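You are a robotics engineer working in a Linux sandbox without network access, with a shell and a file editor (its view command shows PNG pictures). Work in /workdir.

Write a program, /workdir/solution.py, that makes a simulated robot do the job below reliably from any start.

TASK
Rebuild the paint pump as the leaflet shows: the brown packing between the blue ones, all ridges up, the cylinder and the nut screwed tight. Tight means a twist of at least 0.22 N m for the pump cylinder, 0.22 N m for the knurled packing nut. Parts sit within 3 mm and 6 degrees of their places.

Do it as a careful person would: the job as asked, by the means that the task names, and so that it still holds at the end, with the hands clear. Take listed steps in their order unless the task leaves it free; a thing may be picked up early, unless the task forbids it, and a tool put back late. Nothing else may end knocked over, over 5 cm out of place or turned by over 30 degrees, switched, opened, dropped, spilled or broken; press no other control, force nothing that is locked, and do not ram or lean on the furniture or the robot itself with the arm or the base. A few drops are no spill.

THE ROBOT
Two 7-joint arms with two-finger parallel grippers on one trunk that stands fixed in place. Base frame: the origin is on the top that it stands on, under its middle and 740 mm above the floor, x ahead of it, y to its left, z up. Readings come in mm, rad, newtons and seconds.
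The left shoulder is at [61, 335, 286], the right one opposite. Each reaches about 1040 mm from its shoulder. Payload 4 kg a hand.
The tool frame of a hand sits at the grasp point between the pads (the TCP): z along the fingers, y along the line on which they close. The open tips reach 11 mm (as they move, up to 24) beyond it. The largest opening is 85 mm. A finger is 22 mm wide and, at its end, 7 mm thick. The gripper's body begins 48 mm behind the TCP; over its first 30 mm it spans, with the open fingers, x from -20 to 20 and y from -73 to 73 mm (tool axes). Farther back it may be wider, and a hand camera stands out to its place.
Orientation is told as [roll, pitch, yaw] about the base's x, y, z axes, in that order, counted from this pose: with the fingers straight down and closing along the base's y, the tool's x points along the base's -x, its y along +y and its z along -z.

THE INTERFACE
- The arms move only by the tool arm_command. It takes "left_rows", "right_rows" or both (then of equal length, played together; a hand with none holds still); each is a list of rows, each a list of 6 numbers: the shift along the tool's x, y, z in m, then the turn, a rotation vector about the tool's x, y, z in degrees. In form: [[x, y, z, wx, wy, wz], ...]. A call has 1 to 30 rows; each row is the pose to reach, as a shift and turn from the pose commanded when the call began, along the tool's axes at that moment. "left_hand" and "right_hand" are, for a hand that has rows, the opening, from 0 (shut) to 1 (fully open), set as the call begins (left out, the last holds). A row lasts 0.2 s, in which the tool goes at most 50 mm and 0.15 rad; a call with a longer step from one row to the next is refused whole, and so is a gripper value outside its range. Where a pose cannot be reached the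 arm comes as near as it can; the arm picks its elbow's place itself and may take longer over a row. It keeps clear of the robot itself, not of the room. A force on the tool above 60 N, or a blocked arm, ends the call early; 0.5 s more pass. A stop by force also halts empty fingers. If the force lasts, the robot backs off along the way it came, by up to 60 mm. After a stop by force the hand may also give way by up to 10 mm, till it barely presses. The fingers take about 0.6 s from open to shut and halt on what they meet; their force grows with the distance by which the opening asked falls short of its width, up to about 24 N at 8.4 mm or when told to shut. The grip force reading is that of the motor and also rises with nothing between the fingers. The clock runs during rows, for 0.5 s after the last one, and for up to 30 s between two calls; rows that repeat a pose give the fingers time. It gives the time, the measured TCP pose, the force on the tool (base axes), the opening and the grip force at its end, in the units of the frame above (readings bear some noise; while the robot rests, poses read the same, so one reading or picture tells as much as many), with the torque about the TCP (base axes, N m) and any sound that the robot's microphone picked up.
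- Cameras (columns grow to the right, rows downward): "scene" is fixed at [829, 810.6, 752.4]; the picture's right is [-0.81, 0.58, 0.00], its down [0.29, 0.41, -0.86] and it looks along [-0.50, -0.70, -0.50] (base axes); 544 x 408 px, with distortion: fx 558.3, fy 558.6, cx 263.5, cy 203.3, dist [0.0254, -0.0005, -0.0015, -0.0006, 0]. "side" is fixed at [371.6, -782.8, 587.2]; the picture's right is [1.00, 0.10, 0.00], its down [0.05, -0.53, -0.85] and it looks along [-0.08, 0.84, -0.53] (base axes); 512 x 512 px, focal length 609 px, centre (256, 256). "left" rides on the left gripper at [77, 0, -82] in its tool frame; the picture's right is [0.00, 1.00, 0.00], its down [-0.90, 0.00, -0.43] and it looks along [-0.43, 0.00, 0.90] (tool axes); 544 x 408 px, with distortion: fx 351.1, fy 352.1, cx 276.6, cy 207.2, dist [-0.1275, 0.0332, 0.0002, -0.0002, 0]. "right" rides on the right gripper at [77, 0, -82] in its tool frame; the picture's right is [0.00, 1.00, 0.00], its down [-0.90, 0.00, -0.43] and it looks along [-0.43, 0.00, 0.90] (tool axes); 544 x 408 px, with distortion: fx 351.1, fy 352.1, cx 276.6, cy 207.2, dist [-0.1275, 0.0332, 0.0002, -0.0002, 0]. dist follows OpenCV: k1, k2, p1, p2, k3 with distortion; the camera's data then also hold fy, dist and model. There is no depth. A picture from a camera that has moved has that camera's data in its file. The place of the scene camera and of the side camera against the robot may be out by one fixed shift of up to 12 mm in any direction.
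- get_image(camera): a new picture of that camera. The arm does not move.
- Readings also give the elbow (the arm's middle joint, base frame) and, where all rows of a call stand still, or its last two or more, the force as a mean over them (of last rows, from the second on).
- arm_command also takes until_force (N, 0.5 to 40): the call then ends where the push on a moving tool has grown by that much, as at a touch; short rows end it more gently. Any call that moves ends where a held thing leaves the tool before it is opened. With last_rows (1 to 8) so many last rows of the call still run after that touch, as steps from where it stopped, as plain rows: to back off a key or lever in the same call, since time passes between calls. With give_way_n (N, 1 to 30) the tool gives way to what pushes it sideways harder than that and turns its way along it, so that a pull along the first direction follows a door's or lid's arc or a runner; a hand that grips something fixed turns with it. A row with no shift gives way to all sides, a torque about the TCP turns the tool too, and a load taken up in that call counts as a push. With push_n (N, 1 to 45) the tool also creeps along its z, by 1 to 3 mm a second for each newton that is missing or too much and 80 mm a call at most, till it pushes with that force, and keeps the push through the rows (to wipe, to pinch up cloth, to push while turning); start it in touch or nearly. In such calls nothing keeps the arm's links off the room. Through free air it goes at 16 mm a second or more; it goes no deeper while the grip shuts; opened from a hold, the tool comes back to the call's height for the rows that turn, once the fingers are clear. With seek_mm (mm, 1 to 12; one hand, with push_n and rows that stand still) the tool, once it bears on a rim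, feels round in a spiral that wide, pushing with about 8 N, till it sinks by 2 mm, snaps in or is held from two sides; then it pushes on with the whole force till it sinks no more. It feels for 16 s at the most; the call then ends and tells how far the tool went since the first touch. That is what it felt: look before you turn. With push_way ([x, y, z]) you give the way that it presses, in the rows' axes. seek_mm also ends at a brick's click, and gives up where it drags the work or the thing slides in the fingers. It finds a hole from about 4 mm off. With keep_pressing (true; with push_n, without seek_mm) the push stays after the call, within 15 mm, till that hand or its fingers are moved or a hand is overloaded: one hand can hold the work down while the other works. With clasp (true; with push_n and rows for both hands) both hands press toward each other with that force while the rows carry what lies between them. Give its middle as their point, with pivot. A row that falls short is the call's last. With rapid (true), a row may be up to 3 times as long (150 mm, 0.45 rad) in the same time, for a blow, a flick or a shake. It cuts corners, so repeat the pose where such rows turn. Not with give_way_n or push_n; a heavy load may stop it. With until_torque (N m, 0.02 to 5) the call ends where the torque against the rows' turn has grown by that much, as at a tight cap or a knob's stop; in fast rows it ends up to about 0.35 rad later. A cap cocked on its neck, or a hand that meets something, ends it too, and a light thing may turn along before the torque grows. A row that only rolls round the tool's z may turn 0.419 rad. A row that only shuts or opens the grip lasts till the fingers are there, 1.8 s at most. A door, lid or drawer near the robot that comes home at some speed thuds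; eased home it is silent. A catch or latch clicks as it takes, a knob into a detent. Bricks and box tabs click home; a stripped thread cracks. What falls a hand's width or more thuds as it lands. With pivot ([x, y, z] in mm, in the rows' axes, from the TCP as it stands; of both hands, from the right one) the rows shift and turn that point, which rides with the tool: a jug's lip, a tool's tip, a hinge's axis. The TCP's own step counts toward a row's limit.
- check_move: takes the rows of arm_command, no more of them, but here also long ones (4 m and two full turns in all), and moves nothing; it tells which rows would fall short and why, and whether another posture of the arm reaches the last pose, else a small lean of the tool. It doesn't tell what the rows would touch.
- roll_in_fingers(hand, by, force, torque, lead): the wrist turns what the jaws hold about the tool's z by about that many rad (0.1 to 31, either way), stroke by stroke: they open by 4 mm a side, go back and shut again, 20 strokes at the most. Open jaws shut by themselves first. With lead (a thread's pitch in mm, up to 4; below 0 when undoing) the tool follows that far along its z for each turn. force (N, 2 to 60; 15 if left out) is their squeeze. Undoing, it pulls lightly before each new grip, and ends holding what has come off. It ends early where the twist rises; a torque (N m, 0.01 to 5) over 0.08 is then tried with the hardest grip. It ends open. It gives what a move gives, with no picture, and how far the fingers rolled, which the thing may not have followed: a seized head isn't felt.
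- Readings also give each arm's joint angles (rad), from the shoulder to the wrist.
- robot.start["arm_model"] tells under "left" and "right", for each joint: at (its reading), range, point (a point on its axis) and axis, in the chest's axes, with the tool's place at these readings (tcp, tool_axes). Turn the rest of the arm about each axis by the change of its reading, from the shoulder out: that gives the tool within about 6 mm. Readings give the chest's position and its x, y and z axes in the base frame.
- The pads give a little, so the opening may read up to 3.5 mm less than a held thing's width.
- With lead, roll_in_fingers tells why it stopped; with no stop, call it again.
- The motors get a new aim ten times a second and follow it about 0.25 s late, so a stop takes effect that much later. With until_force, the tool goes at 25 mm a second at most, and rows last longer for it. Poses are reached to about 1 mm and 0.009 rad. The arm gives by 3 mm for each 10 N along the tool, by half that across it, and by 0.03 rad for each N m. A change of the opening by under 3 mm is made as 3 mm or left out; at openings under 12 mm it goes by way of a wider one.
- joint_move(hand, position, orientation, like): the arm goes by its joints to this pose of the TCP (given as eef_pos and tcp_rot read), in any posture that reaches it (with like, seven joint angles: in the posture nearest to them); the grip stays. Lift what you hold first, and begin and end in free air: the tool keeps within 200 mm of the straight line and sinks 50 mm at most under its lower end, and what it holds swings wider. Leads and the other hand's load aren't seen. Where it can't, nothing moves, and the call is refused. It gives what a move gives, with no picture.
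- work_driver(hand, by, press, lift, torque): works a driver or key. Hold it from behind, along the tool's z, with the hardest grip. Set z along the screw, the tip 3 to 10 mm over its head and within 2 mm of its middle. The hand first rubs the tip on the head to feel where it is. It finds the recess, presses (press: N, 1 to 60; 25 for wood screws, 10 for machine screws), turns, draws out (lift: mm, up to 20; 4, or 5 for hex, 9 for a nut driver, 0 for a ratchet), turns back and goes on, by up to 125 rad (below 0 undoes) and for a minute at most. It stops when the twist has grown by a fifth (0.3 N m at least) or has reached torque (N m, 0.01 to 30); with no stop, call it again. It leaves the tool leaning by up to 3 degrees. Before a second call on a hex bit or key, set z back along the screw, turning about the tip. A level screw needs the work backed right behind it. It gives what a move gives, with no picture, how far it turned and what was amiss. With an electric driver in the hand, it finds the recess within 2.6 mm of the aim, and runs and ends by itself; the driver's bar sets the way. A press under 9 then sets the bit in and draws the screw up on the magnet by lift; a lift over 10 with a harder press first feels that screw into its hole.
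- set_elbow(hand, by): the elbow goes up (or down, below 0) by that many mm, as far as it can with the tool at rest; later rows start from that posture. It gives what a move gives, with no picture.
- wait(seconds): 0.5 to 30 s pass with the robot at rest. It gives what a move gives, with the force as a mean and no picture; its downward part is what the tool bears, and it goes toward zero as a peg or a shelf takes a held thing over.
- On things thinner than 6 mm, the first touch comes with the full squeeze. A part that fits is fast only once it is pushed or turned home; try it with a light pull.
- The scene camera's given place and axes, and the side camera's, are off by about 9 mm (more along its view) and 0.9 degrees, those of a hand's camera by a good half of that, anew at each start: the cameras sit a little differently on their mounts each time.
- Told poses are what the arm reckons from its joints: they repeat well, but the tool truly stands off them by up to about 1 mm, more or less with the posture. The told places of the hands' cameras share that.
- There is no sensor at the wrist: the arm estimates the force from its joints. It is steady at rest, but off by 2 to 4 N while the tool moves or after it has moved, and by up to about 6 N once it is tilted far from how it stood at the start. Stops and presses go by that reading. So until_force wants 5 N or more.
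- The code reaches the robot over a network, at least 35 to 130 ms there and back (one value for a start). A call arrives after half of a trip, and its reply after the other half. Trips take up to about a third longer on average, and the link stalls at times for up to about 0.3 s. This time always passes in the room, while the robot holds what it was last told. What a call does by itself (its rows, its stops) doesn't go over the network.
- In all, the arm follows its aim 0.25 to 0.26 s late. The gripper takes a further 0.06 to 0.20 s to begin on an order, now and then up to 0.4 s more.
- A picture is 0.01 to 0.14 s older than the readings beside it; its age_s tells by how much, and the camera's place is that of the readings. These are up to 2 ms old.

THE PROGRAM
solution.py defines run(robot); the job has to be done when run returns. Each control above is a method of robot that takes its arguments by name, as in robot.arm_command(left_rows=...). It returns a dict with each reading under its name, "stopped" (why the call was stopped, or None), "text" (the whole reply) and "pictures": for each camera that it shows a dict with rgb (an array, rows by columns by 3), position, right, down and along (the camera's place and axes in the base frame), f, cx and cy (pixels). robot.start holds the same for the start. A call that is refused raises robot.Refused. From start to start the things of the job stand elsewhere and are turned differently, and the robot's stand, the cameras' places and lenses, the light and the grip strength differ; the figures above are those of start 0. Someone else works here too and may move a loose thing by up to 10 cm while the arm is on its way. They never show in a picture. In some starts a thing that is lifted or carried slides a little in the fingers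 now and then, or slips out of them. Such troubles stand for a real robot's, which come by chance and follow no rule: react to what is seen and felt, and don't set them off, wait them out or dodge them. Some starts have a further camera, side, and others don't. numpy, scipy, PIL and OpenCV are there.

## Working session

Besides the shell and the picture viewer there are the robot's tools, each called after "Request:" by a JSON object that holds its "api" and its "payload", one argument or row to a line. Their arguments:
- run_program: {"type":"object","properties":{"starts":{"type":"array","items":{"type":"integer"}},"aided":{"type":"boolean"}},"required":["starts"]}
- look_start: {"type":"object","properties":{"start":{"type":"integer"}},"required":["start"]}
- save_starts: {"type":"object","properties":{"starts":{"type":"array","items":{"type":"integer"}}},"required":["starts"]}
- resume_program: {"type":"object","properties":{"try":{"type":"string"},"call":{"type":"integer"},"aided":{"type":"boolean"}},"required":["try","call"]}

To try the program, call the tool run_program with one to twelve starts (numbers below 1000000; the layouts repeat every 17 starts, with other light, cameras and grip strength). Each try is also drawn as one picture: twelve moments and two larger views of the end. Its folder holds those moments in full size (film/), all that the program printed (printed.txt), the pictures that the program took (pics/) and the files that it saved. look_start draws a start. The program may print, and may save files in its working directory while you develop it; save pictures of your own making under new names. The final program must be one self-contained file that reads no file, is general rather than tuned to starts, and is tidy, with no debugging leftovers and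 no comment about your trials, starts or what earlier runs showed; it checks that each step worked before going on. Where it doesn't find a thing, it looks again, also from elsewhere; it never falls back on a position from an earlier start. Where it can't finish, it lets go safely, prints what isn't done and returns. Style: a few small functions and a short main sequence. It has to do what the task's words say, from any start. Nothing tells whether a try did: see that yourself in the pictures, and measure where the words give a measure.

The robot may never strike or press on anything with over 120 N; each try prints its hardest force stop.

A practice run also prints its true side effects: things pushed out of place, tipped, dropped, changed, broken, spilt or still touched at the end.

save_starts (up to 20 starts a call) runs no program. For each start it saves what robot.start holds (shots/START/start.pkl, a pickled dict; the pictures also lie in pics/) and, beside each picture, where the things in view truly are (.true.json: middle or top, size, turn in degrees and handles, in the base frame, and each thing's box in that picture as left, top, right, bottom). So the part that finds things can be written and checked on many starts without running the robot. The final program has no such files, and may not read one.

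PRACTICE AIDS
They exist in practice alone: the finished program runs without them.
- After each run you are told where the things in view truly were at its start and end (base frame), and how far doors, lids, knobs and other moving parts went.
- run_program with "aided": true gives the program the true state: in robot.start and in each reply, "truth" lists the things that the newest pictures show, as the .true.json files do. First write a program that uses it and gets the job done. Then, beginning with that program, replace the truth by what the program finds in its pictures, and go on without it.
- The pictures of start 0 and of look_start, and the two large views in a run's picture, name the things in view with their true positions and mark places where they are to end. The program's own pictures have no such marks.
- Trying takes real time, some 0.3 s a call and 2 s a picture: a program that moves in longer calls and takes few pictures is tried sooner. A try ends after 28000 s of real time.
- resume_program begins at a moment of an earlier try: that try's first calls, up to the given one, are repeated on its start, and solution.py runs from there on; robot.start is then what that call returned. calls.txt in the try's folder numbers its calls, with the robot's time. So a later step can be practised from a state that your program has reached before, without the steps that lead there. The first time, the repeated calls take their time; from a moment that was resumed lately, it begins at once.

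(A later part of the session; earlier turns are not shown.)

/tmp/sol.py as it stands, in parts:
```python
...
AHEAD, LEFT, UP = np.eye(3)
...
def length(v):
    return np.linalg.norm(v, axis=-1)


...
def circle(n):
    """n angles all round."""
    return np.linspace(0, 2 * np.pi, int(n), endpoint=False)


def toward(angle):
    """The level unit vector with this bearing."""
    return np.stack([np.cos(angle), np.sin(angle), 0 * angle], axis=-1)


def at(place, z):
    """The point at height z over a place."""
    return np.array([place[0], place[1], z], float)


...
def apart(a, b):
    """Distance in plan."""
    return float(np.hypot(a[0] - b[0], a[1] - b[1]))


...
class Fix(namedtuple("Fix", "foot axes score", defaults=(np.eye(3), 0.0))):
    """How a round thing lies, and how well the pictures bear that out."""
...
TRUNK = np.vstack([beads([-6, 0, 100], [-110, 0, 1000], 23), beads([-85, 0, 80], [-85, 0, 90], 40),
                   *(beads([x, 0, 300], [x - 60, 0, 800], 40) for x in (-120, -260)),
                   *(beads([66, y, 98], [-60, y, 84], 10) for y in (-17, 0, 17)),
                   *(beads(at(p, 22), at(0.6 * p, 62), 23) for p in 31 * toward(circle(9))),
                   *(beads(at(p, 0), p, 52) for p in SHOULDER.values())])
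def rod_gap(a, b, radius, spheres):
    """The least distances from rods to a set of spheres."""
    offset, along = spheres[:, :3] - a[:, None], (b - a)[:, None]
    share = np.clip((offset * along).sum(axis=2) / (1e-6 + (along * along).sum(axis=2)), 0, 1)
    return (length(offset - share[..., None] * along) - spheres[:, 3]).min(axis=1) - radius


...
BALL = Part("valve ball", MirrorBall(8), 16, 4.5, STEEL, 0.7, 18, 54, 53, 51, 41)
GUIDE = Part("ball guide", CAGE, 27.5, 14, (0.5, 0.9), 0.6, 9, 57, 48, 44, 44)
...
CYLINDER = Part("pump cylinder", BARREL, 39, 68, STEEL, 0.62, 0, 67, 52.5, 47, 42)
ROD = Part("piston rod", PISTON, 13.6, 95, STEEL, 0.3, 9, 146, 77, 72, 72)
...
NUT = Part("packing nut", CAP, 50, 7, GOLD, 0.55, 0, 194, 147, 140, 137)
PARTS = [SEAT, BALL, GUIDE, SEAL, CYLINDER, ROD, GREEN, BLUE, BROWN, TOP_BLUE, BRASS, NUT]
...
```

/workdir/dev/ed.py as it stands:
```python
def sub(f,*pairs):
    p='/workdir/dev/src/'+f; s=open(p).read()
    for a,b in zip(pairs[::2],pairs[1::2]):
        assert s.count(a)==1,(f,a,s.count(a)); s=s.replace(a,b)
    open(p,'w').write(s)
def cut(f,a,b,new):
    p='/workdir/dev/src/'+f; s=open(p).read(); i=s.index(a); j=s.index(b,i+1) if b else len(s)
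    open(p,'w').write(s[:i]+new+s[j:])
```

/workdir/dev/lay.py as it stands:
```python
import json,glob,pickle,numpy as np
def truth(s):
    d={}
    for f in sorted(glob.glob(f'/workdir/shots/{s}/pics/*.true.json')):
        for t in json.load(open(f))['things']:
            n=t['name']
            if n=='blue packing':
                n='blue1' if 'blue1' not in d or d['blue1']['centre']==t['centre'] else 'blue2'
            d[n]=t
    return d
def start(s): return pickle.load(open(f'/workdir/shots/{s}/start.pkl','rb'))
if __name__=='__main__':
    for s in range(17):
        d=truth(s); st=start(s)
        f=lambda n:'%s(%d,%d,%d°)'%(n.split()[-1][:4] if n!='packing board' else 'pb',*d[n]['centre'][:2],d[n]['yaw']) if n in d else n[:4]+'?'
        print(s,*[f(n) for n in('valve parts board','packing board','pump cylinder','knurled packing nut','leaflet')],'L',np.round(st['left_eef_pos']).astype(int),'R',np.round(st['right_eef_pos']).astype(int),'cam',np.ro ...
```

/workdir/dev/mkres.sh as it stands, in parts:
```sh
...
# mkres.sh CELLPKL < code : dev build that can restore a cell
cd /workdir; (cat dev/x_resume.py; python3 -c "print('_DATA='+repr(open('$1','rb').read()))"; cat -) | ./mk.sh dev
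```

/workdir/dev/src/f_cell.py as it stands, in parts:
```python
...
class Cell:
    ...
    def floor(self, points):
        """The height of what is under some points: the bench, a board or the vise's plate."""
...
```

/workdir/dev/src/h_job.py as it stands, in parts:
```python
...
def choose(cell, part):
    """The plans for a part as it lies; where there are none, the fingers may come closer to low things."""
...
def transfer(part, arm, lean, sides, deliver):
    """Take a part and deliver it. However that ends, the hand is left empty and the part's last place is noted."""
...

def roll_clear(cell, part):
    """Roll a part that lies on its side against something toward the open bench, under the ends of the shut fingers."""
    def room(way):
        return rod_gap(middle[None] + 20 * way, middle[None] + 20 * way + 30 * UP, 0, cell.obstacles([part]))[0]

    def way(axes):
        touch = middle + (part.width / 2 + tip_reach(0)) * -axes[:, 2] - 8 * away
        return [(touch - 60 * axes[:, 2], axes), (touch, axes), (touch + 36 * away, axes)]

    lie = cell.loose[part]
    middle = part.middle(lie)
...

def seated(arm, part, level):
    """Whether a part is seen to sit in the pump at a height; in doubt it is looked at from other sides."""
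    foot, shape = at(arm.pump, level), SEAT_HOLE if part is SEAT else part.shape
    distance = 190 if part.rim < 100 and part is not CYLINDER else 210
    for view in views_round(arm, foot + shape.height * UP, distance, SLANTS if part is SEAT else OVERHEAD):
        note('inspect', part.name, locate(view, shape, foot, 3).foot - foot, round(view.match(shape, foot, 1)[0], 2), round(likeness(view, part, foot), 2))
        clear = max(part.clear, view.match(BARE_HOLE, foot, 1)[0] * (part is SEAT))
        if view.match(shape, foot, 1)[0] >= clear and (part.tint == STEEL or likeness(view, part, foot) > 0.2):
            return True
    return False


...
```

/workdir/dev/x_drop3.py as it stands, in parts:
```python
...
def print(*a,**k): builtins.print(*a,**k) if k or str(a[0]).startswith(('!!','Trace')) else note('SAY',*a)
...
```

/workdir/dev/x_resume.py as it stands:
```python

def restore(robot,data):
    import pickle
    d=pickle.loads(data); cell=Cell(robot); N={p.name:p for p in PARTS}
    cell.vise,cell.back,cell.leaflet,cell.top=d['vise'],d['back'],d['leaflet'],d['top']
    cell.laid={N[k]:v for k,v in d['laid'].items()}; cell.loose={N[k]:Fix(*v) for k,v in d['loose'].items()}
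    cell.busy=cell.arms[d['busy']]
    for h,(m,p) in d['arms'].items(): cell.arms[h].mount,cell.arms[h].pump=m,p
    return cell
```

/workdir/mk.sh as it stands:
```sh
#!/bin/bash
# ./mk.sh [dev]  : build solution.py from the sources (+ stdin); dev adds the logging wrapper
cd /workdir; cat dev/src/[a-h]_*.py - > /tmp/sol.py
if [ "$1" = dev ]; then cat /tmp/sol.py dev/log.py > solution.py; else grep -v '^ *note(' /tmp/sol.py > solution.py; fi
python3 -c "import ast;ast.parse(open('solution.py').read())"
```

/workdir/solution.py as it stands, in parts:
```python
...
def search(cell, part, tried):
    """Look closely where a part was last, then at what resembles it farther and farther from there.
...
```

View /tmp/m.png

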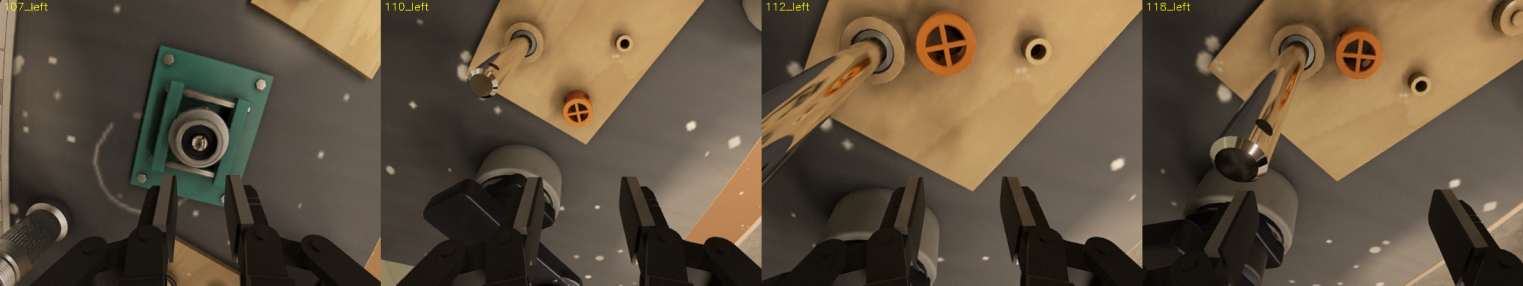

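```bash
cd /workdir && python3 - <<'E'
import sys; sys.path.insert(0,'dev')
from ed import sub
sub('h_job.py','''def seated(arm''','''def make_room(cell, part):
    """Free a part that no hand can take: set aside a tall neighbour, or else roll the part itself."""
    for other in (ROD, CYLINDER):
        if other is not part and other in cell.loose and apart(cell.loose[other].foot, cell.loose[part].foot) < 100:
            for arm, lean, sides, _ in choose(cell, other):
                return transfer(other, arm, lean, sides, lay_down)
    roll_clear(cell, part)


def seated(arm''','''            else:
                roll_clear(cell, part)
''','''            else:
                make_room(cell, part)
''')
E
cat > /tmp/g2.py <<'E'
import sys,time; sys.path.insert(0,'dev')
from dv import *
from lay import start
exec(open('dev/x_resume.py').read())
class R: pass
part={'g':GUIDE,'n':NUT}[sys.argv[1]]; rng=np.random.default_rng(1); T=time.time(); n=0; bad=0; bad2=0
cells=[f for s in list(range(58,75))+list(range(75,83)) for f in sorted(glob.glob(f'runs/04[017]_start{s}/cell_00_*.pkl'))[:1]]
print(len(cells))
while time.time()-T<170:
    f=cells[rng.integers(len(cells))]; s=int(f.split('start')[1].split('/')[0])%17
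    r=R(); r.start=start(s); c=restore(r,open(f,'rb').read())
    for p in PARTS[:PARTS.index(part)]: c.loose.pop(p); c.top=max(c.top,p.home+p.shape.height)
    foot=at(c.laid[part]+rng.uniform(40,100)*toward(rng.uniform(0,7)),0)
    fl=c.floor(foot+part.shape.radius*toward(circle(12)))
    if fl.min()!=fl.max(): continue
    foot[2]=fl[0]
    if any(apart(foot,q)<part.shape.radius+5+(6 if p is BALL else 15 if p is ROD else p.shape.radius) for p,q in c.laid.items() if p is not part and (p.laid or p in c.loose)): continue
    if rod_gap(foot[None]+12*UP,foot[None]+13*UP,part.shape.radius,np.vstack([TRUNK,c.leaflet]))[0]<5 or apart(foot,c.vise)<90: continue
    c.loose[part]=Fix(foot); n+=1
    if not choose(c,part):
        bad+=1; near=[o for o in (ROD,CYLINDER) if o in c.loose and apart(c.loose[o].foot,foot)<100]
        can=[bool(choose(c,o)) for o in near]
        for o in near: c.loose.pop(o)
        ok=near and all(can) and choose(c,part); bad2+=not ok
        print(s,foot.round(),[o.name for o in near],can,bool(ok),'mast',round(length(foot)),'leaflet',round(rod_gap(foot[None]+12*UP,foot[None]+13*UP,part.shape.radius,c.leaflet)[0]),flush=True)
print(part.name,n,bad,bad2)
E
export OMP_NUM_THREADS=1 OPENBLAS_NUM_THREADS=1; python3 /tmp/g2.py g > /tmp/g.txt 2>&1 & python3 /tmp/g2.py n > /tmp/n.txt 2>&1; wait; tail -25 /tmp/g.txt; tail -25 /tmp/n.txt
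```

```text
24
3 [-29. -66.   0.] [] [] False mast 72 leaflet 265
7 [ 64. -72.   9.] ['piston rod'] [True] True mast 96 leaflet 275
3 [ 59. -81.   9.] ['piston rod'] [True] True mast 100 leaflet 204
11 [ 63. -43.   0.] ['piston rod'] [True] True mast 76 leaflet 186
11 [-13. -70.   0.] [] [] False mast 71 leaflet 265
11 [101. -74.   9.] ['piston rod'] [True] True mast 126 leaflet 154
ball guide 153 6 2
24
packing nut 138 0 0
```

```bash
cd /workdir && python3 - <<'E'
import sys; sys.path.insert(0,'dev')
from ed import sub
sub('h_job.py','''        if other is not part and other in cell.loose and apart(cell.loose[other].foot, cell.loose[part].foot) < 100:
            for arm, lean, sides, _ in choose(cell, other):
                return transfer(other, arm, lean, sides, lay_down)
''','''        near = other is not part and other in cell.loose and apart(cell.loose[other].foot, cell.loose[part].foot) < 100
        if near and (choices := choose(cell, other)):
            transfer(other, *choices[0][:3], lay_down)
            search(cell, other, [])
            return
''')
E
./mk.sh </dev/null && cp solution.py dev/old/solution_052.py && mkdir -p dev/old/src_052 && cp dev/src/*.py dev/old/src_052/ && diff dev/old/solution_050.py solution.py; python3 -c "import solution"
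```

```text
1442a1443,1453
> def make_room(cell, part):
>     """Free a part that no hand can take: set aside a tall neighbour, or else roll the part itself."""
>     for other in (ROD, CYLINDER):
>         near = other is not part and other in cell.loose and apart(cell.loose[other].foot, cell.loose[part].foot) < 100
>         if near and (choices := choose(cell, other)):
>             transfer(other, *choices[0][:3], lay_down)
>             search(cell, other, [])
>             return
>     roll_clear(cell, part)
> 
> 
1465c1476
<                 roll_clear(cell, part)
---
>                 make_room(cell, part)
```

Request:
{"api": "run_program", "payload": {
  "starts": [113,124,125,126,127,128,129,130,131,132,133,134]
}}

```text
start 113: the program ran to its end; ended at 682 s after 334 calls; force stops 0; side effects: none; picture: runs/052_start113/film.png
truly, at the start (base frame, mm): valve seat middle [114.0, -237.0, 22.0], turned -64.0 degrees; valve ball middle [84.0, -174.0, 26.0], turned -64.0 degrees; ball guide middle [54.0, -111.0, 21.0], turned -64.0 degrees; black seal middle [165.0, -186.0, 21.0], turned -64.0 degrees; piston rod middle [128.0, -104.0, 70.0], turned -64.0 degrees; green gland middle [374.0, -615.0, 22.0], turned -58.0 degrees; blue packing middle [364.0, -467.0, 21.0], turned -58.0 degrees; brown packing middle [339.0, -559.0, 21.0], turned -58.0 degrees; blue packing middle [399.0, -522.0, 21.0], turned -58.0 degrees; brass gland middle [433.0, -578.0, 23.0], turned -58.0 degrees; pump cylinder middle [292.0, -121.0, 52.0], turned -58.0 degrees; knurled packing nut middle [466.0, -418.0, 13.0], turned -34.0 degrees; packing board middle [369.0, -541.0, 11.0], turned -58.0 degrees; leaflet middle [491.0, -99.0, 133.0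], turned -42.0 degrees
truly, at the end (base frame, mm): valve seat middle [293.0, -315.0, 41.0], turned -62.0 degrees; valve ball middle [293.0, -315.0, 49.0], turned -65.0 degrees; ball guide middle [294.0, -314.0, 56.0], turned -4.0 degrees; black seal middle [294.0, -315.0, 40.0], turned -64.0 degrees; piston rod middle [293.0, -314.0, 133.0], turned -124.0 degrees; green gland middle [293.0, -315.0, 127.0], turned -2.0 degrees; blue packing middle [293.0, -314.0, 132.0], turned -13.0 degrees; brown packing middle [293.0, -314.0, 136.0], turned -6.0 degrees; blue packing middle [293.0, -314.0, 140.0], turned -30.0 degrees; brass gland middle [294.0, -314.0, 146.0], turned -12.0 degrees; pump cylinder middle [293.0, -315.0, 94.0], turned -102.0 degrees; knurled packing nut middle [293.0, -315.0, 150.0], turned -42.0 degrees; leaflet middle [491.0, -99.0, 133.0], turned -42.0 degrees
Looking again: the part slipped out of the right hand.
The pump is rebuilt.

start 124: the program ran to its end; ended at 635 s after 317 calls; force stops 0; side effects: none; picture: runs/052_start124/film.png
truly, at the start (base frame, mm): valve seat middle [144.0, -196.0, 22.0], turned -70.0 degrees; valve ball middle [120.0, -130.0, 26.0], turned -70.0 degrees; ball guide middle [96.0, -65.0, 21.0], turned -70.0 degrees; black seal middle [199.0, -149.0, 21.0], turned -70.0 degrees; piston rod middle [170.0, -64.0, 70.0], turned -70.0 degrees; green gland middle [406.0, -596.0, 22.0], turned -35.0 degrees; blue packing middle [341.0, -463.0, 21.0], turned -35.0 degrees; brown packing middle [353.0, -558.0, 21.0], turned -35.0 degrees; blue packing middle [394.0, -501.0, 21.0], turned -35.0 degrees; brass gland middle [447.0, -539.0, 23.0], turned -35.0 degrees; pump cylinder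 middle [340.0, -180.0, 52.0], turned -79.0 degrees; knurled packing nut middle [445.0, -286.0, 13.0], turned -16.0 degrees; packing board middle [374.0, -530.0, 11.0], turned -35.0 degrees; leaflet middle [530.0, -81.0, 133.0], turned -32.0 degrees
truly, at the end (base frame, mm): valve seat middle [294.0, -315.0, 41.0], turned -66.0 degrees; valve ball middle [294.0, -315.0, 49.0], turned -70.0 degrees; ball guide middle [294.0, -315.0, 56.0], turned -70.0 degrees; black seal middle [293.0, -314.0, 40.0], turned -85.0 degrees; piston rod middle [294.0, -315.0, 133.0], turned -130.0 degrees; green gland middle [294.0, -314.0, 127.0], turned 9.0 degrees; blue packing middle [294.0, -314.0, 132.0], turned 10.0 degrees; brown packing middle [294.0, -314.0, 136.0], turned 22.0 degrees; blue packing middle [294.0, -315.0, 140.0], turned -7.0 degrees; brass gland middle [294.0, -315.0, 146.0], turned -9.0 degrees; pump cylinder middle [294.0, -315.0, 94.0], turned -116.0 degrees; knurled packing nut middle [294.0, -315.0, 150.0], turned -34.0 degrees; leaflet middle [530.0, -81.0, 133.0], turned -32.0 degrees; valve parts board middle [153.0, -118.0, 15.0], turned -70.0 degrees
The pump is rebuilt.

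start 125: the program ran to its end; ended at 822 s after 373 calls; force stops 0; side effects: none; picture: runs/052_start125/film.png
truly, at the start (base frame, mm): valve seat middle [274.0, -124.0, 22.0], turned 88.0 degrees; valve ball middle [271.0, -194.0, 26.0], turned 88.0 degrees; ball guide middle [268.0, -264.0, 21.0], turned 88.0 degrees; black seal middle [205.0, -146.0, 21.0], turned 88.0 degrees; piston rod middle [200.0, -236.0, 70.0], turned 88.0 degrees; green gland middle [258.0, 327.0, 22.0], turned 78.0 degrees; blue packing middle [162.0, 214.0, 21.0], turned 78.0 degrees; brown packing middle [244.0, 263.0, 21.0], turned 78.0 degrees; blue packing middle [175.0, 278.0, 21.0], turned 78.0 degrees; brass gland middle [189.0, 341.0, 23.0], turned 78.0 degrees; pump cylinder middle [69.0, -188.0, 52.0], turned 105.0 degrees; knurled packing nut middle [6.0, 101.0, 13.0], turned 94.0 degrees; valve parts board middle [236.0, -193.0, 15.0], turned 88.0 degrees; packing board middle [210.0, 271.0, 11.0], turned 78.0 degrees
truly, at the end (base frame, mm): valve seat middle [115.0, 30.0, 41.0], turned 101.0 degrees; valve ball middle [115.0, 30.0, 49.0], turned 164.0 degrees; ball guide middle [115.0, 30.0, 56.0], turned -92.0 degrees; black seal middle [115.0, 30.0, 40.0], turned 72.0 degrees; piston rod middle [116.0, 30.0, 133.0], turned 89.0 degrees; green gland middle [115.0, 30.0, 127.0], turned 90.0 degrees; blue packing middle [115.0, 30.0, 132.0], turned 77.0 degrees; brown packing middle [116.0, 30.0, 136.0], turned 94.0 degrees; blue packing middle [115.0, 30.0, 140.0], turned 75.0 degrees; brass gland middle [115.0, 30.0, 146.0], turned 79.0 degrees; pump cylinder middle [115.0, 30.0, 94.0], turned 60.0 degrees; knurled packing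 nut middle [115.0, 30.0, 150.0], turned 42.0 degrees
Looking again: the part slipped out of the left hand.
Looking again: the packing nut is not where it was.
The pump is rebuilt.

start 126: the program ran to its end; ended at 818 s after 410 calls; force stops 0; side effects: none; picture: runs/052_start126/film.png
truly, at the start (base frame, mm): valve seat middle [122.0, -222.0, 22.0], turned -49.0 degrees; valve ball middle [76.0, -169.0, 26.0], turned -49.0 degrees; ball guide middle [30.0, -116.0, 21.0], turned -49.0 degrees; black seal middle [156.0, -158.0, 21.0], turned -49.0 degrees; piston rod middle [99.0, -89.0, 70.0], turned -49.0 degrees; green gland middle [337.0, -599.0, 22.0], turned -59.0 degrees; blue packing middle [331.0, -452.0, 21.0], turned -59.0 degrees; brown packing middle [304.0, -543.0, 21.0], turned -59.0 degrees; blue packing middle [364.0, -507.0, 21.0], turned -59.0 degrees; brass gland middle [397.0, -563.0, 23.0], turned -59.0 degrees; pump cylinder middle [336.0, -177.0, 52.0], turned -7.0 degrees; knurled packing nut middle [414.0, -402.0, 13.0], turned -44.0 degrees; packing board middle [334.0, -525.0, 11.0], turned -59.0 degrees
truly, at the end (base frame, mm): valve seat middle [294.0, -314.0, 41.0], turned -50.0 degrees; valve ball middle [294.0, -314.0, 49.0], turned -36.0 degrees; ball guide middle [294.0, -314.0, 56.0], turned 72.0 degrees; black seal middle [294.0, -314.0, 40.0], turned -48.0 degrees; piston rod middle [293.0, -314.0, 133.0], turned -110.0 degrees; green gland middle [294.0, -314.0, 127.0], turned -19.0 degrees; blue packing middle [293.0, -315.0, 132.0], turned -16.0 degrees; brown packing middle [294.0, -314.0, 136.0], turned 1.0 degrees; blue packing middle [294.0, -314.0, 140.0], turned -31.0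 degrees; brass gland middle [294.0, -314.0, 146.0], turned -15.0 degrees; pump cylinder middle [294.0, -315.0, 94.0], turned -51.0 degrees; knurled packing nut middle [294.0, -315.0, 150.0], turned -57.0 degrees; packing board middle [334.0, -525.0, 11.0], turned -59.0 degrees
Looking again: the part slipped out of the right hand.
The pump is rebuilt.

start 127: the program ran to its end; ended at 692 s after 319 calls; force stops 0; side effects: none; picture: runs/052_start127/film.png
truly, at the start (base frame, mm): valve seat middle [244.0, -208.0, 22.0], turned 93.0 degrees; valve ball middle [248.0, -278.0, 26.0], turned 93.0 degrees; ball guide middle [252.0, -348.0, 21.0], turned 93.0 degrees; black seal middle [178.0, -237.0, 21.0], turned 93.0 degrees; piston rod middle [181.0, -327.0, 70.0], turned 93.0 degrees; green gland middle [254.0, 257.0, 22.0], turned 93.0 degrees; blue packing middle [192.0, 124.0, 21.0], turned 93.0 degrees; brown packing middle [258.0, 193.0, 21.0], turned 93.0 degrees; blue packing middle [188.0, 189.0, 21.0], turned 93.0 degrees; brass gland middle [184.0, 254.0, 23.0], turned 93.0 degrees; pump cylinder middle [-8.0, -189.0, 52.0], turned 100.0 degrees; knurled packing nut middle [89.0, 56.0, 13.0], turned 72.0 degrees; valve parts board middle [213.0, -280.0, 15.0], turned 93.0 degrees
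truly, at the end (base frame, mm): valve seat middle [115.0, -70.0, 41.0], turned 148.0 degrees; valve ball middle [115.0, -70.0, 49.0], turned 78.0 degrees; ball guide middle [115.0, -70.0, 56.0], turned 49.0 degrees; black seal middle [115.0, -70.0, 40.0], turned 78.0 degrees; piston rod middle [115.0, -70.0, 133.0], turned 63.0 degrees; green gland middle [115.0, -70.0, 127.0], turned 90.0 degrees; blue packing middle [114.0, -70.0, 132.0], turned 94.0 degrees; brown packing middle [115.0, -70.0, 136.0], turned 91.0 degrees; blue packing middle [114.0, -70.0, 140.0], turned 95.0 degrees; brass gland middle [115.0, -70.0, 146.0], turned 94.0 degrees; pump cylinder middle [115.0, -70.0, 94.0], turned 103.0 degrees; knurled packing nut middle [115.0, -70.0, 150.0], turned 49.0 degrees
The pump is rebuilt.

start 128: the program ran to its end; ended at 644 s after 319 calls; force stops 0; side effects: none; picture: runs/052_start128/film.png
truly, at the start (base frame, mm): valve seat middle [191.0, -196.0, 22.0], turned -44.0 degrees; valve ball middle [141.0, -148.0, 26.0], turned -44.0 degrees; ball guide middle [90.0, -100.0, 21.0], turned -44.0 degrees; black seal middle [220.0, -130.0, 21.0], turned -44.0 degrees; piston rod middle [156.0, -66.0, 70.0], turned -44.0 degrees; green gland middle [410.0, -654.0, 22.0], turned -32.0 degrees; blue packing middle [338.0, -525.0, 21.0], turned -32.0 degrees; brown packing middle [355.0, -619.0, 21.0], turned -32.0 degrees; blue packing middle [393.0, -560.0, 21.0], turned -32.0 degrees; brass gland middle [447.0, -595.0, 23.0], turned -32.0 degrees; pump cylinder middle [357.0, -169.0, 52.0], turned -38.0 degrees; knurled packing nut middle [452.0, -429.0, 13.0], turned -18.0 degrees; packing board middle [374.0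, -589.0, 11.0], turned -32.0 degrees; leaflet middle [549.0, -120.0, 133.0], turned -41.0 degrees
truly, at the end (base frame, mm): valve seat middle [293.0, -315.0, 41.0], turned -48.0 degrees; valve ball middle [293.0, -315.0, 49.0], turned -48.0 degrees; ball guide middle [294.0, -315.0, 56.0], turned -43.0 degrees; black seal middle [293.0, -315.0, 40.0], turned -58.0 degrees; piston rod middle [294.0, -314.0, 133.0], turned -104.0 degrees; green gland middle [294.0, -314.0, 127.0], turned 13.0 degrees; blue packing middle [294.0, -314.0, 132.0], turned 24.0 degrees; brown packing middle [294.0, -314.0, 136.0], turned 41.0 degrees; blue packing middle [294.0, -314.0, 140.0], turned 11.0 degrees; brass gland middle [293.0, -314.0, 146.0], turned -2.0 degrees; pump cylinder middle [294.0, -315.0, 94.0], turned -81.0 degrees; knurled packing nut middle [294.0, -315.0, 150.0], turned -28.0 degrees; packing board middle [374.0, -589.0, 11.0], turned -32.0 degrees; valve parts board middle [165.0, -123.0, 15.0], turned -43.0 degrees
The pump is rebuilt.

start 129: the program ran to its end; ended at 704 s after 333 calls; force stops 0; side effects: none; picture: runs/052_start129/film.png
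truly, at the start (base frame, mm): valve seat middle [236.0, -225.0, 22.0], turned 100.0 degrees; valve ball middle [248.0, -294.0, 26.0], turned 100.0 degrees; ball guide middle [261.0, -363.0, 21.0], turned 100.0 degrees; black seal middle [173.0, -262.0, 21.0], turned 100.0 degrees; piston rod middle [187.0, -351.0, 70.0], turned 100.0 degrees; green gland middle [233.0, 189.0, 22.0], turned 91.0 degrees; blue packing middle [166.0, 57.0, 21.0], turned 91.0 degrees; brown packing middle [234.0, 124.0, 21.0], turned 91.0 degrees; blue packing middle [164.0, 122.0, 21.0], turned 91.0 degrees; brass gland middle [163.0, 187.0, 23.0], turned 91.0 degrees; pump cylinder middle [-10.0, -188.0, 52.0], turned 115.0 degrees; knurled packing nut middle [84.0, 42.0, 13.0], turned 94.0 degrees; valve parts board middle [214.0, -300.0, 15.0], turned 100.0 degrees
truly, at the end (base frame, mm): valve seat middle [115.0, -71.0, 41.0], turned 153.0 degrees; valve ball middle [115.0, -71.0, 49.0], turned 85.0 degrees; ball guide middle [115.0, -70.0, 56.0], turned 130.0 degrees; black seal middle [115.0, -70.0, 40.0], turned 87.0 degrees; piston rod middle [115.0, -70.0, 133.0], turned 64.0 degrees; green gland middle [115.0, -70.0, 127.0], turned 42.0 degrees; blue packing middle [115.0, -70.0, 132.0], turned 70.0 degrees; brown packing middle [115.0, -69.0, 136.0], turned 82.0 degrees; blue packing middle [115.0, -69.0, 140.0], turned 78.0 degrees; brass gland middle [115.0, -69.0, 146.0], turned 92.0 degrees; pump cylinder middle [115.0, -70.0, 94.0], turned 115.0 degrees; knurled packing nut middle [115.0, -70.0, 150.0], turned 71.0 degrees
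The pump is rebuilt.

start 130: the program ran to its end; ended at 652 s after 318 calls; force stops 0; side effects: none; picture: runs/052_start130/film.png
truly, at the start (base frame, mm): valve seat middle [114.0, -237.0, 22.0], turned -64.0 degrees; valve ball middle [84.0, -174.0, 26.0], turned -64.0 degrees; ball guide middle [54.0, -111.0, 21.0], turned -64.0 degrees; black seal middle [165.0, -186.0, 21.0], turned -64.0 degrees; piston rod middle [128.0, -104.0, 70.0], turned -64.0 degrees; green gland middle [374.0, -614.0, 22.0], turned -58.0 degrees; blue packing middle [364.0, -467.0, 21.0], turned -58.0 degrees; brown packing middle [339.0, -559.0, 21.0], turned -58.0 degrees; blue packing middle [399.0, -522.0, 21.0], turned -58.0 degrees; brass gland middle [433.0, -577.0, 23.0], turned -58.0 degrees; pump cylinder middle [292.0, -121.0, 52.0], turned -58.0 degrees; knurled packing nut middle [466.0, -418.0, 13.0], turned -34.0 degrees; packing board middle [369.0, -541.0, 11.0], turned -58.0 degrees; leaflet middle [491.0, -99.0, 133.0], turned -42.0 degrees
truly, at the end (base frame, mm): valve seat middle [293.0, -315.0, 41.0], turned -58.0 degrees; valve ball middle [293.0, -315.0, 49.0], turned -4.0 degrees; ball guide middle [293.0, -315.0, 56.0], turned -4.0 degrees; black seal middle [294.0, -315.0, 40.0], turned -64.0 degrees; piston rod middle [294.0, -314.0, 133.0], turned -124.0 degrees; green gland middle [294.0, -315.0, 127.0], turned -11.0 degrees; blue packing middle [293.0, -314.0, 132.0], turned -13.0 degrees; brown packing middle [294.0, -314.0, 136.0], turned 2.0 degrees; blue packing middle [294.0, -314.0, 140.0], turned -27.0 degrees; brass gland middle [294.0, -315.0, 146.0], turned -11.0 degrees; pump cylinder middle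 [294.0, -315.0, 94.0], turned -84.0 degrees; knurled packing nut middle [294.0, -315.0, 150.0], turned -38.0 degrees; leaflet middle [491.0, -99.0, 133.0], turned -42.0 degrees
The pump is rebuilt.

start 131: the program ran to its end; ended at 733 s after 346 calls; force stops 0; side effects: none; picture: runs/052_start131/film.png
truly, at the start (base frame, mm): valve seat middle [232.0, -202.0, 22.0], turned 92.0 degrees; valve ball middle [235.0, -272.0, 26.0], turned 92.0 degrees; ball guide middle [237.0, -342.0, 21.0], turned 92.0 degrees; black seal middle [165.0, -229.0, 21.0], turned 92.0 degrees; piston rod middle [166.0, -319.0, 70.0], turned 92.0 degrees; green gland middle [235.0, 213.0, 22.0], turned 117.0 degrees; blue packing middle [231.0, 66.0, 21.0], turned 117.0 degrees; brown packing middle [264.0, 155.0, 21.0], turned 117.0 degrees; blue packing middle [202.0, 124.0, 21.0], turned 117.0 degrees; brass gland middle [172.0, 182.0, 23.0], turned 117.0 degrees; pump cylinder middle [-2.0, -120.0, 52.0], turned 97.0 degrees; knurled packing nut middle [62.0, 95.0, 13.0], turned 116.0 degrees; packing board middle [233.0, 139.0, 11.0], turned 117.0 degrees; valve parts board middle [200.0, -273.0, 15.0], turned 92.0 degrees
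truly, at the end (base frame, mm): ball guide middle [115.0, -21.0, 56.0], turned 62.0 degrees; black seal middle [115.0, -21.0, 40.0], turned 122.0 degrees; piston rod middle [115.0, -20.0, 133.0], turned 62.0 degrees; green gland middle [115.0, -20.0, 127.0], turned 87.0 degrees; blue packing middle [115.0, -20.0, 132.0], turned 131.0 degrees; brown packing middle [116.0, -20.0, 136.0], turned 133.0 degrees; blue packing middle [115.0, -20.0, 140.0], turned 117.0 degrees; brass gland middle [115.0, -20.0, 146.0], turned 115.0 degrees; pump cylinder middle [115.0, -20.0, 94.0], turned 112.0 degrees; knurled packing nut middle [115.0, -20.0, 150.0], turned 74.0 degrees
Looking again: the part slipped out of the right hand.
The pump is rebuilt.

start 132: the program ran to its end; ended at 668 s after 329 calls; force stops 0; side effects: none; picture: runs/052_start132/film.png
truly, at the start (base frame, mm): valve seat middle [202.0, -68.0, 22.0], turned 126.0 degrees; valve ball middle [243.0, -125.0, 26.0], turned 126.0 degrees; ball guide middle [283.0, -182.0, 21.0], turned 126.0 degrees; black seal middle [161.0, -128.0, 21.0], turned 126.0 degrees; piston rod middle [212.0, -202.0, 70.0], turned 126.0 degrees; green gland middle [265.0, 350.0, 22.0], turned 98.0 degrees; blue packing middle [214.0, 211.0, 21.0], turned 98.0 degrees; brown packing middle [274.0, 286.0, 21.0], turned 98.0 degrees; blue packing middle [205.0, 276.0, 21.0], turned 98.0 degrees; brass gland middle [196.0, 340.0, 23.0], turned 98.0 degrees; pump cylinder middle [-26.0, -148.0, 52.0], turned 120.0 degrees; knurled packing nut middle [58.0, 213.0, 13.0], turned 82.0 degrees; valve parts board middle [214.0, -145.0, 15.0], turned 126.0 degrees; packing board middle [240.0, 281.0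, 11.0], turned 98.0 degrees
truly, at the end (base frame, mm): valve seat middle [115.0, 30.0, 41.0], turned -152.0 degrees; valve ball middle [115.0, 30.0, 49.0], turned 153.0 degrees; ball guide middle [115.0, 30.0, 56.0], turned 170.0 degrees; black seal middle [115.0, 30.0, 40.0], turned -129.0 degrees; piston rod middle [115.0, 29.0, 133.0], turned 125.0 degrees; green gland middle [115.0, 30.0, 127.0], turned 28.0 degrees; blue packing middle [115.0, 30.0, 132.0], turned 96.0 degrees; brown packing middle [115.0, 30.0, 136.0], turned 120.0 degrees; blue packing middle [115.0, 30.0, 140.0], turned 99.0 degrees; brass gland middle [115.0, 30.0, 146.0], turned 102.0 degrees; pump cylinder middle [115.0, 30.0, 94.0], turned 151.0 degrees; knurled packing nut middle [115.0, 30.0, 150.0], turned -13.0 degrees
The pump is rebuilt.

start 133: the program ran to its end; ended at 735 s after 360 calls; force stops 0; side effects: none; picture: runs/052_start133/film.png
truly, at the start (base frame, mm): valve seat middle [262.0, -147.0, 22.0], turned 99.0 degrees; valve ball middle [273.0, -216.0, 26.0], turned 99.0 degrees; ball guide middle [284.0, -286.0, 21.0], turned 99.0 degrees; black seal middle [199.0, -183.0, 21.0], turned 99.0 degrees; piston rod middle [211.0, -272.0, 70.0], turned 99.0 degrees; green gland middle [248.0, 279.0, 22.0], turned 109.0 degrees; blue packing middle [223.0, 134.0, 21.0], turned 109.0 degrees; brown packing middle [269.0, 218.0, 21.0], turned 109.0 degrees; blue packing middle [202.0, 195.0, 21.0], turned 109.0 degrees; brass gland middle [181.0, 257.0, 23.0], turned 109.0 degrees; pump cylinder middle [48.0, -162.0, 52.0], turned 107.0 degrees; knurled packing nut middle [-30.0, 120.0, 13.0], turned 69.0 degrees; packing board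 middle [235.0, 207.0, 11.0], turned 109.0 degrees; valve parts board middle [238.0, -222.0, 15.0], turned 99.0 degrees
truly, at the end (base frame, mm): valve seat middle [115.0, 30.0, 41.0], turned -116.0 degrees; valve ball middle [115.0, 30.0, 49.0], turned 159.0 degrees; ball guide middle [116.0, 30.0, 56.0], turned 88.0 degrees; black seal middle [114.0, 29.0, 40.0], turned -119.0 degrees; piston rod middle [115.0, 30.0, 133.0], turned 98.0 degrees; green gland middle [115.0, 29.0, 127.0], turned 125.0 degrees; blue packing middle [115.0, 30.0, 132.0], turned 125.0 degrees; brown packing middle [114.0, 30.0, 136.0], turned 125.0 degrees; blue packing middle [114.0, 30.0, 140.0], turned 110.0 degrees; brass gland middle [115.0, 30.0, 146.0], turned 111.0 degrees; pump cylinder middle [115.0, 30.0, 94.0], turned 93.0 degrees; knurled packing nut middle [115.0, 30.0, 150.0], turned 1.0 degrees; valve parts board middle [238.0, -222.0, 15.0], turned 99.0 degrees
The pump is rebuilt.

start 134: the program ran to its end; ended at 730 s after 355 calls; force stops 0; side effects: none; picture: runs/052_start134/film.png
truly, at the start (base frame, mm): valve seat middle [247.0, -242.0, 22.0], turned 91.0 degrees; valve ball middle [249.0, -312.0, 26.0], turned 91.0 degrees; ball guide middle [251.0, -382.0, 21.0], turned 91.0 degrees; black seal middle [180.0, -269.0, 21.0], turned 91.0 degrees; piston rod middle [180.0, -359.0, 70.0], turned 91.0 degrees; green gland middle [297.0, 175.0, 22.0], turned 89.0 degrees; blue packing middle [224.0, 46.0, 21.0], turned 89.0 degrees; brown packing middle [296.0, 110.0, 21.0], turned 89.0 degrees; blue packing middle [226.0, 111.0, 21.0], turned 89.0 degrees; brass gland middle [227.0, 176.0, 23.0], turned 89.0 degrees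; pump cylinder middle [17.0, -172.0, 52.0], turned 78.0 degrees; knurled packing nut middle [88.0, 114.0, 13.0], turned 71.0 degrees; packing board middle [261.0, 111.0, 11.0], turned 89.0 degrees; valve parts board middle [214.0, -313.0, 15.0], turned 91.0 degrees
truly, at the end (base frame, mm): valve seat middle [115.0, -70.0, 41.0], turned 77.0 degrees; valve ball middle [115.0, -70.0, 49.0], turned 74.0 degrees; ball guide middle [114.0, -70.0, 56.0], turned 27.0 degrees; black seal middle [114.0, -70.0, 40.0], turned 76.0 degrees; piston rod middle [115.0, -70.0, 133.0], turned 46.0 degrees; green gland middle [115.0, -71.0, 127.0], turned 15.0 degrees; blue packing middle [115.0, -71.0, 132.0], turned 56.0 degrees; brown packing middle [114.0, -70.0, 136.0], turned 44.0 degrees; blue packing middle [116.0, -70.0, 140.0], turned 58.0 degrees; brass gland middle [115.0, -70.0, 146.0], turned 44.0 degrees; pump cylinder middle [115.0, -70.0, 94.0], turned 79.0 degrees; knurled packing nut middle [115.0, -70.0, 150.0], turned 38.0 degrees
Looking again: the part slipped out of the left hand.
Looking again: the ball guide is not where it was.
The pump is rebuilt.
```

```bash
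cd /workdir; cmp solution.py dev/old/solution_052.py && echo same; wc -l solution.py; ls runs | tail -15; ls runs/052_start131; ls runs/052_start131/pics | wc -l; cat runs/052_start131/printed.txt; cat dev/view.py
```

```text
same
1562 solution.py
051_start121
051_start122
051_start123
052_start113
052_start124
052_start125
052_start126
052_start127
052_start128
052_start129
052_start130
052_start131
052_start132
052_start133
052_start134
calls.txt
film
film.png
pics
printed.txt
solution.py
168
Looking again: the part slipped out of the right hand.
The pump is rebuilt.
import pickle,cv2,numpy as np,sys,glob
def mont(ims,cols=3,scale=1):
    h=max(i.shape[0] for i in ims); w=max(i.shape[1] for i in ims)
    ims=[cv2.copyMakeBorder(i,0,h-i.shape[0],0,w-i.shape[1],cv2.BORDER_CONSTANT) for i in ims]
    while len(ims)%cols: ims.append(ims[0]*0)
    m=np.vstack([np.hstack(ims[i:i+cols]) for i in range(0,len(ims),cols)])
    return cv2.resize(m,None,fx=scale,fy=scale,interpolation=cv2.INTER_CUBIC if scale>1 else cv2.INTER_AREA) if scale!=1 else m
if __name__=='__main__':
    fs=sorted(sum([glob.glob(a) for a in sys.argv[3:]],[]))
    ims=[]
    for f in fs:
        im=cv2.imread(f) if f.endswith('png') else pickle.load(open(f,'rb'))[0]['rgb'][:,:,::-1].copy()
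        cv2.putText(im,f.split('/')[-1][:-4],(4,14),0,.5,(0,255,255),1); ims.append(im)
    cv2.imwrite('/tmp/m.png',mont(ims,int(sys.argv[1]),float(sys.argv[2])))
```

```bash
cd /workdir; cat runs/052_start131/calls.txt | cut -c1-170 | head -150; ls runs/052_start131/pics | head -100 | tr '\n' ' '; grep -n "^def \|^class " solution.py | head -150
```

```text
1 3.4 s joint_move
2 3.5 s get_image
3 6.5 s joint_move
4 6.7 s get_image
5 10.2 s joint_move
6 10.4 s get_image
7 17.9 s joint_move
8 18.1 s get_image
9 21.5 s joint_move
10 21.7 s get_image
11 25.0 s joint_move
12 25.2 s get_image
13 29.0 s joint_move
14 29.1 s get_image
15 31.6 s joint_move
16 31.8 s get_image
17 35.0 s joint_move
18 35.1 s get_image
19 56.9 s joint_move
20 58.9 s joint_move
21 63.9 s joint_move
22 64.1 s get_image
23 66.5 s joint_move
24 66.6 s get_image
25 70.8 s joint_move
26 70.9 s get_image
27 73.3 s joint_move
28 73.5 s get_image
29 75.7 s joint_move
30 75.9 s get_image
31 78.7 s joint_move
32 78.8 s get_image
33 85.9 s joint_move
34 88.6 s joint_move
35 90.3 s arm_command
36 96.6 s joint_move
37 99.5 s joint_move
38 99.6 s get_image
39 101.2 s arm_command
40 101.3 s get_image
41 103.4 s arm_command
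42 105.3 s arm_command
43 107.0 s arm_command
44 108.4 s arm_command
45 108.5 s get_image
46 116.4 s joint_move
47 117.5 s arm_command
48 117.6 s get_image
49 119.7 s arm_command
50 121.1 s arm_command
51 122.6 s arm_command
52 124.4 s arm_command
53 125.7 s joint_move
54 125.8 s get_image
55 128.6 s arm_command
56 132.9 s joint_move
57 133.1 s get_image
58 134.6 s arm_command
59 134.7 s get_image
60 137.0 s arm_command
61 138.6 s arm_command
62 140.4 s arm_command
63 141.9 s arm_command
64 146.2 s joint_move
65 147.2 s arm_command
66 149.4 s arm_command
67 150.9 s arm_command
68 152.3 s arm_command
69 154.2 s arm_command
70 155.4 s joint_move
71 155.6 s get_image
72 158.3 s arm_command
73 162.9 s joint_move
74 163.1 s get_image
75 164.6 s arm_command
76 164.8 s get_image
77 166.9 s arm_command
78 169.0 s arm_command
79 170.6 s arm_command
80 172.1 s arm_command
81 172.2 s get_image
82 177.0 s joint_move
83 178.0 s arm_command
84 178.2 s get_image
85 180.5 s arm_command
86 182.7 s arm_command
87 184.2 s arm_command
88 186.0 s arm_command
89 187.5 s joint_move
90 187.7 s get_image
91 190.4 s arm_command
92 193.2 s joint_move
93 193.3 s get_image
94 194.8 s arm_command
95 195.0 s get_image
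96 197.1 s arm_command
97 198.8 s arm_command
98 200.4 s arm_command
99 201.9 s arm_command
100 202.1 s get_image
101 205.1 s joint_move
102 206.1 s arm_command
103 206.3 s get_image
104 208.4 s arm_command
105 211.8 s arm_command
106 213.3 s arm_command
107 215.1 s arm_command
108 216.3 s joint_move
109 216.5 s get_image
110 220.3 s arm_command
111 224.1 s joint_move
112 225.1 s joint_move
113 225.3 s get_image
114 226.8 s arm_command
115 227.0 s get_image
116 230.3 s arm_command
117 232.2 s arm_command
118 234.8 s arm_command
119 236.3 s arm_command
120 236.4 s get_image
121 238.4 s joint_move
122 239.4 s arm_command
123 239.6 s get_image
124 243.0 s arm_command
125 245.9 s arm_command
126 247.6 s arm_command
127 249.4 s arm_command
128 250.8 s joint_move
129 251.0 s get_image
130 252.8 s arm_command
131 254.3 s joint_move
132 255.9 s arm_command
133 257.0 s arm_command
134 261.2 s arm_command
135 264.4 s arm_command
136 268.3 s arm_command
137 272.8 s arm_command
138 276.7 s arm_command
139 280.8 s arm_command
140 284.7 s arm_command
141 288.8 s arm_command
142 292.7 s arm_command
143 296.8 s arm_command
144 300.5 s arm_command
145 304.6 s arm_command
146 308.5 s arm_command
147 312.9 s arm_command
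148 316.8 s arm_command
149 321.6 s arm_command
150 325.5 s arm_command
000_left.json 000_left.png 000_right.json 000_right.png 000_scene.json 000_scene.png 000_side.json 000_side.png 002_left.json 002_left.png 005_left.json 005_left.png 007_left.json 007_left.png 010_left.json 010_left.png 012_left.json 012_left.png 015_left.json 015_left.png 017_left.json 017_left.png 020_left.json 020_left.png 022_left.json 022_left.png 028_right.json 028_right.png 030_right.json 030_right.png 033_right.json 033_right.png 035_right.json 035_right.png 037_right.json 037_right.png 040_right.json 040_right.png 048_left.json 048_left.png 050_left.json 050_left.png 056_left.json 056_left.png 060_left.json 060_left.png 067_left.json 067_left.png 071_left.json 071_left.png 073_left.json 073_left.png 087_left.json 087_left.png 091_left.json 091_left.png 093_left.json 093_left.png 099_left.json 099_left.png 103_left.json 103_left.png 110_left.json 110_left.png 113_left.json 113_left.png 115_left.json 115_left.png 121_left.json 121_left.png 124_left.json 124_left.png 131_left.json 131_left.png 136_left.json 136_left.png 138_left.json 138_left.png 144_left.json 144_left.png 147_left.json 147_left.png 154_left.json 154_left.png 188_left.json 188_left.png 191_left.json 191_left.png 193_left.json 193_left.png 199_left.json 199_left.png 202_left.json 202_left.png 209_left.json 209_left.png 216_right.json 216_right.png 218_right.json 218_right.png 18:class Trouble(Exception):
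22:class NoWay(Trouble):
26:class Lost(Trouble):
30:class Slipped(Trouble):
34:def turned(vector):
38:def spin(axis, angle):
42:def pointing(up):
47:def wrap(angle):
51:def length(v):
55:def unit(v):
59:def circle(n):
64:def toward(angle):
69:def at(place, z):
74:def grid(middle, reach, step):
80:def peaks(score, least):
86:def apart(a, b):
91:def bearing(v):
96:class Shape:
141:class Torus(Shape):
152:class MirrorBall(Shape):
173:class View:
285:class Fix(namedtuple("Fix", "foot axes score", defaults=(np.eye(3), 0.0))):
292:def refine(views, shape, foot, rise=0.0, lean=0.0, axes=np.eye(3)):
309:def locate(view, shape, foot, reach, rise=0.0, lean=0.0, axes=np.eye(3)):
323:def solve_mount(views, edges, mount, foot):
348:def tip_reach(width):
353:def hand_axes(side, lean=0.0):
358:def hand_boxes(width):
367:def skeleton(hand, joints):
378:def postures(hand, tcp, axes):
396:def beads(a, b, radius):
402:def arm_beads(hand, joints):
416:def rod_gap(a, b, radius, spheres):
423:def hand_gap(tcp, axes, width, spheres):
440:def ranked(stances):
444:class Space:
554:def ring(inner, height, edges=(2, 1, 3)):
569:class Part(namedtuple("Part", "name shape width grip tint clear laid rim past let_go home")):
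607:class Arm:
752:class Cell:
816:def is_teal(colours):
821:def vise_guess(view):
827:def plate_bearing(view, vise):
836:def calibrate(arm):
863:def leaflet_edge(views, vise, facing):
877:def circles(view, shape, level, middle, reach, count=10):
892:def likeness(view, part, foot, axes=np.eye(3)):
904:def evidence(views, part, foot, axes=np.eye(3), reach=2, count=2):
916:def sightings(views, part, vise):
925:def match_board(board, seen):
941:def glance(arm, point, distance, leans=OVERHEAD, sides=SIDES):
949:def views_round(arm, point, distance, leans):
958:def look_over(cell, point, distance):
970:def find_vise(cell):
985:def views_about(arm, plate):
994:def find_leaflet(cell, views, plate):
1006:def find_parts(cell, views):
1018:def blind_spot(cell, views, tried):
1028:def survey(cell):
1058:def guesses(view, part, middle, reach):
1075:def propped(views, socket):
1084:def identify(views, part, middle, reach, likely):
1110:def find_ball(views, ceiling, middle, reach, levels=(0, BOARD_TOP, BALL.laid)):
1124:def on_its_head(views, part, fix):
1140:def at_rest(views, part, fix, last):
1150:def search(cell, part, tried):
1197:def load_of(part, foot, up):
1203:def grasp_of(part, lie, axes):
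1214:def upright_lean(load):
1219:def way_down(part, foot, load, axes):
1226:def place_way(part, pump, load, axes):
1231:def grasps(arm, part, lean, sides, alone=False):
1250:def plans(cell, part):
1263:def righting_lean(part, load):
1273:def righting_plans(cell, part):
1286:def choose(cell, part):
1296:def spot(arm, part, reach):
1310:def pick(arm, part):
1329:def check_hold(arm, part):
1345:def place(arm, part):
1371:def lay_down(arm, part):
1395:def transfer(part, arm, lean, sides, deliver):
1413:def roll_clear(cell, part):
1443:def make_room(cell, part):
1454:def seated(arm, part, level):
1465:def fit(cell, part):
1501:def stroke(arm, opening):
1509:def twist(arm, axes):
1520:def screw(arm, part):
1540:def tighten(cell, part):
1550:def run(robot):
```

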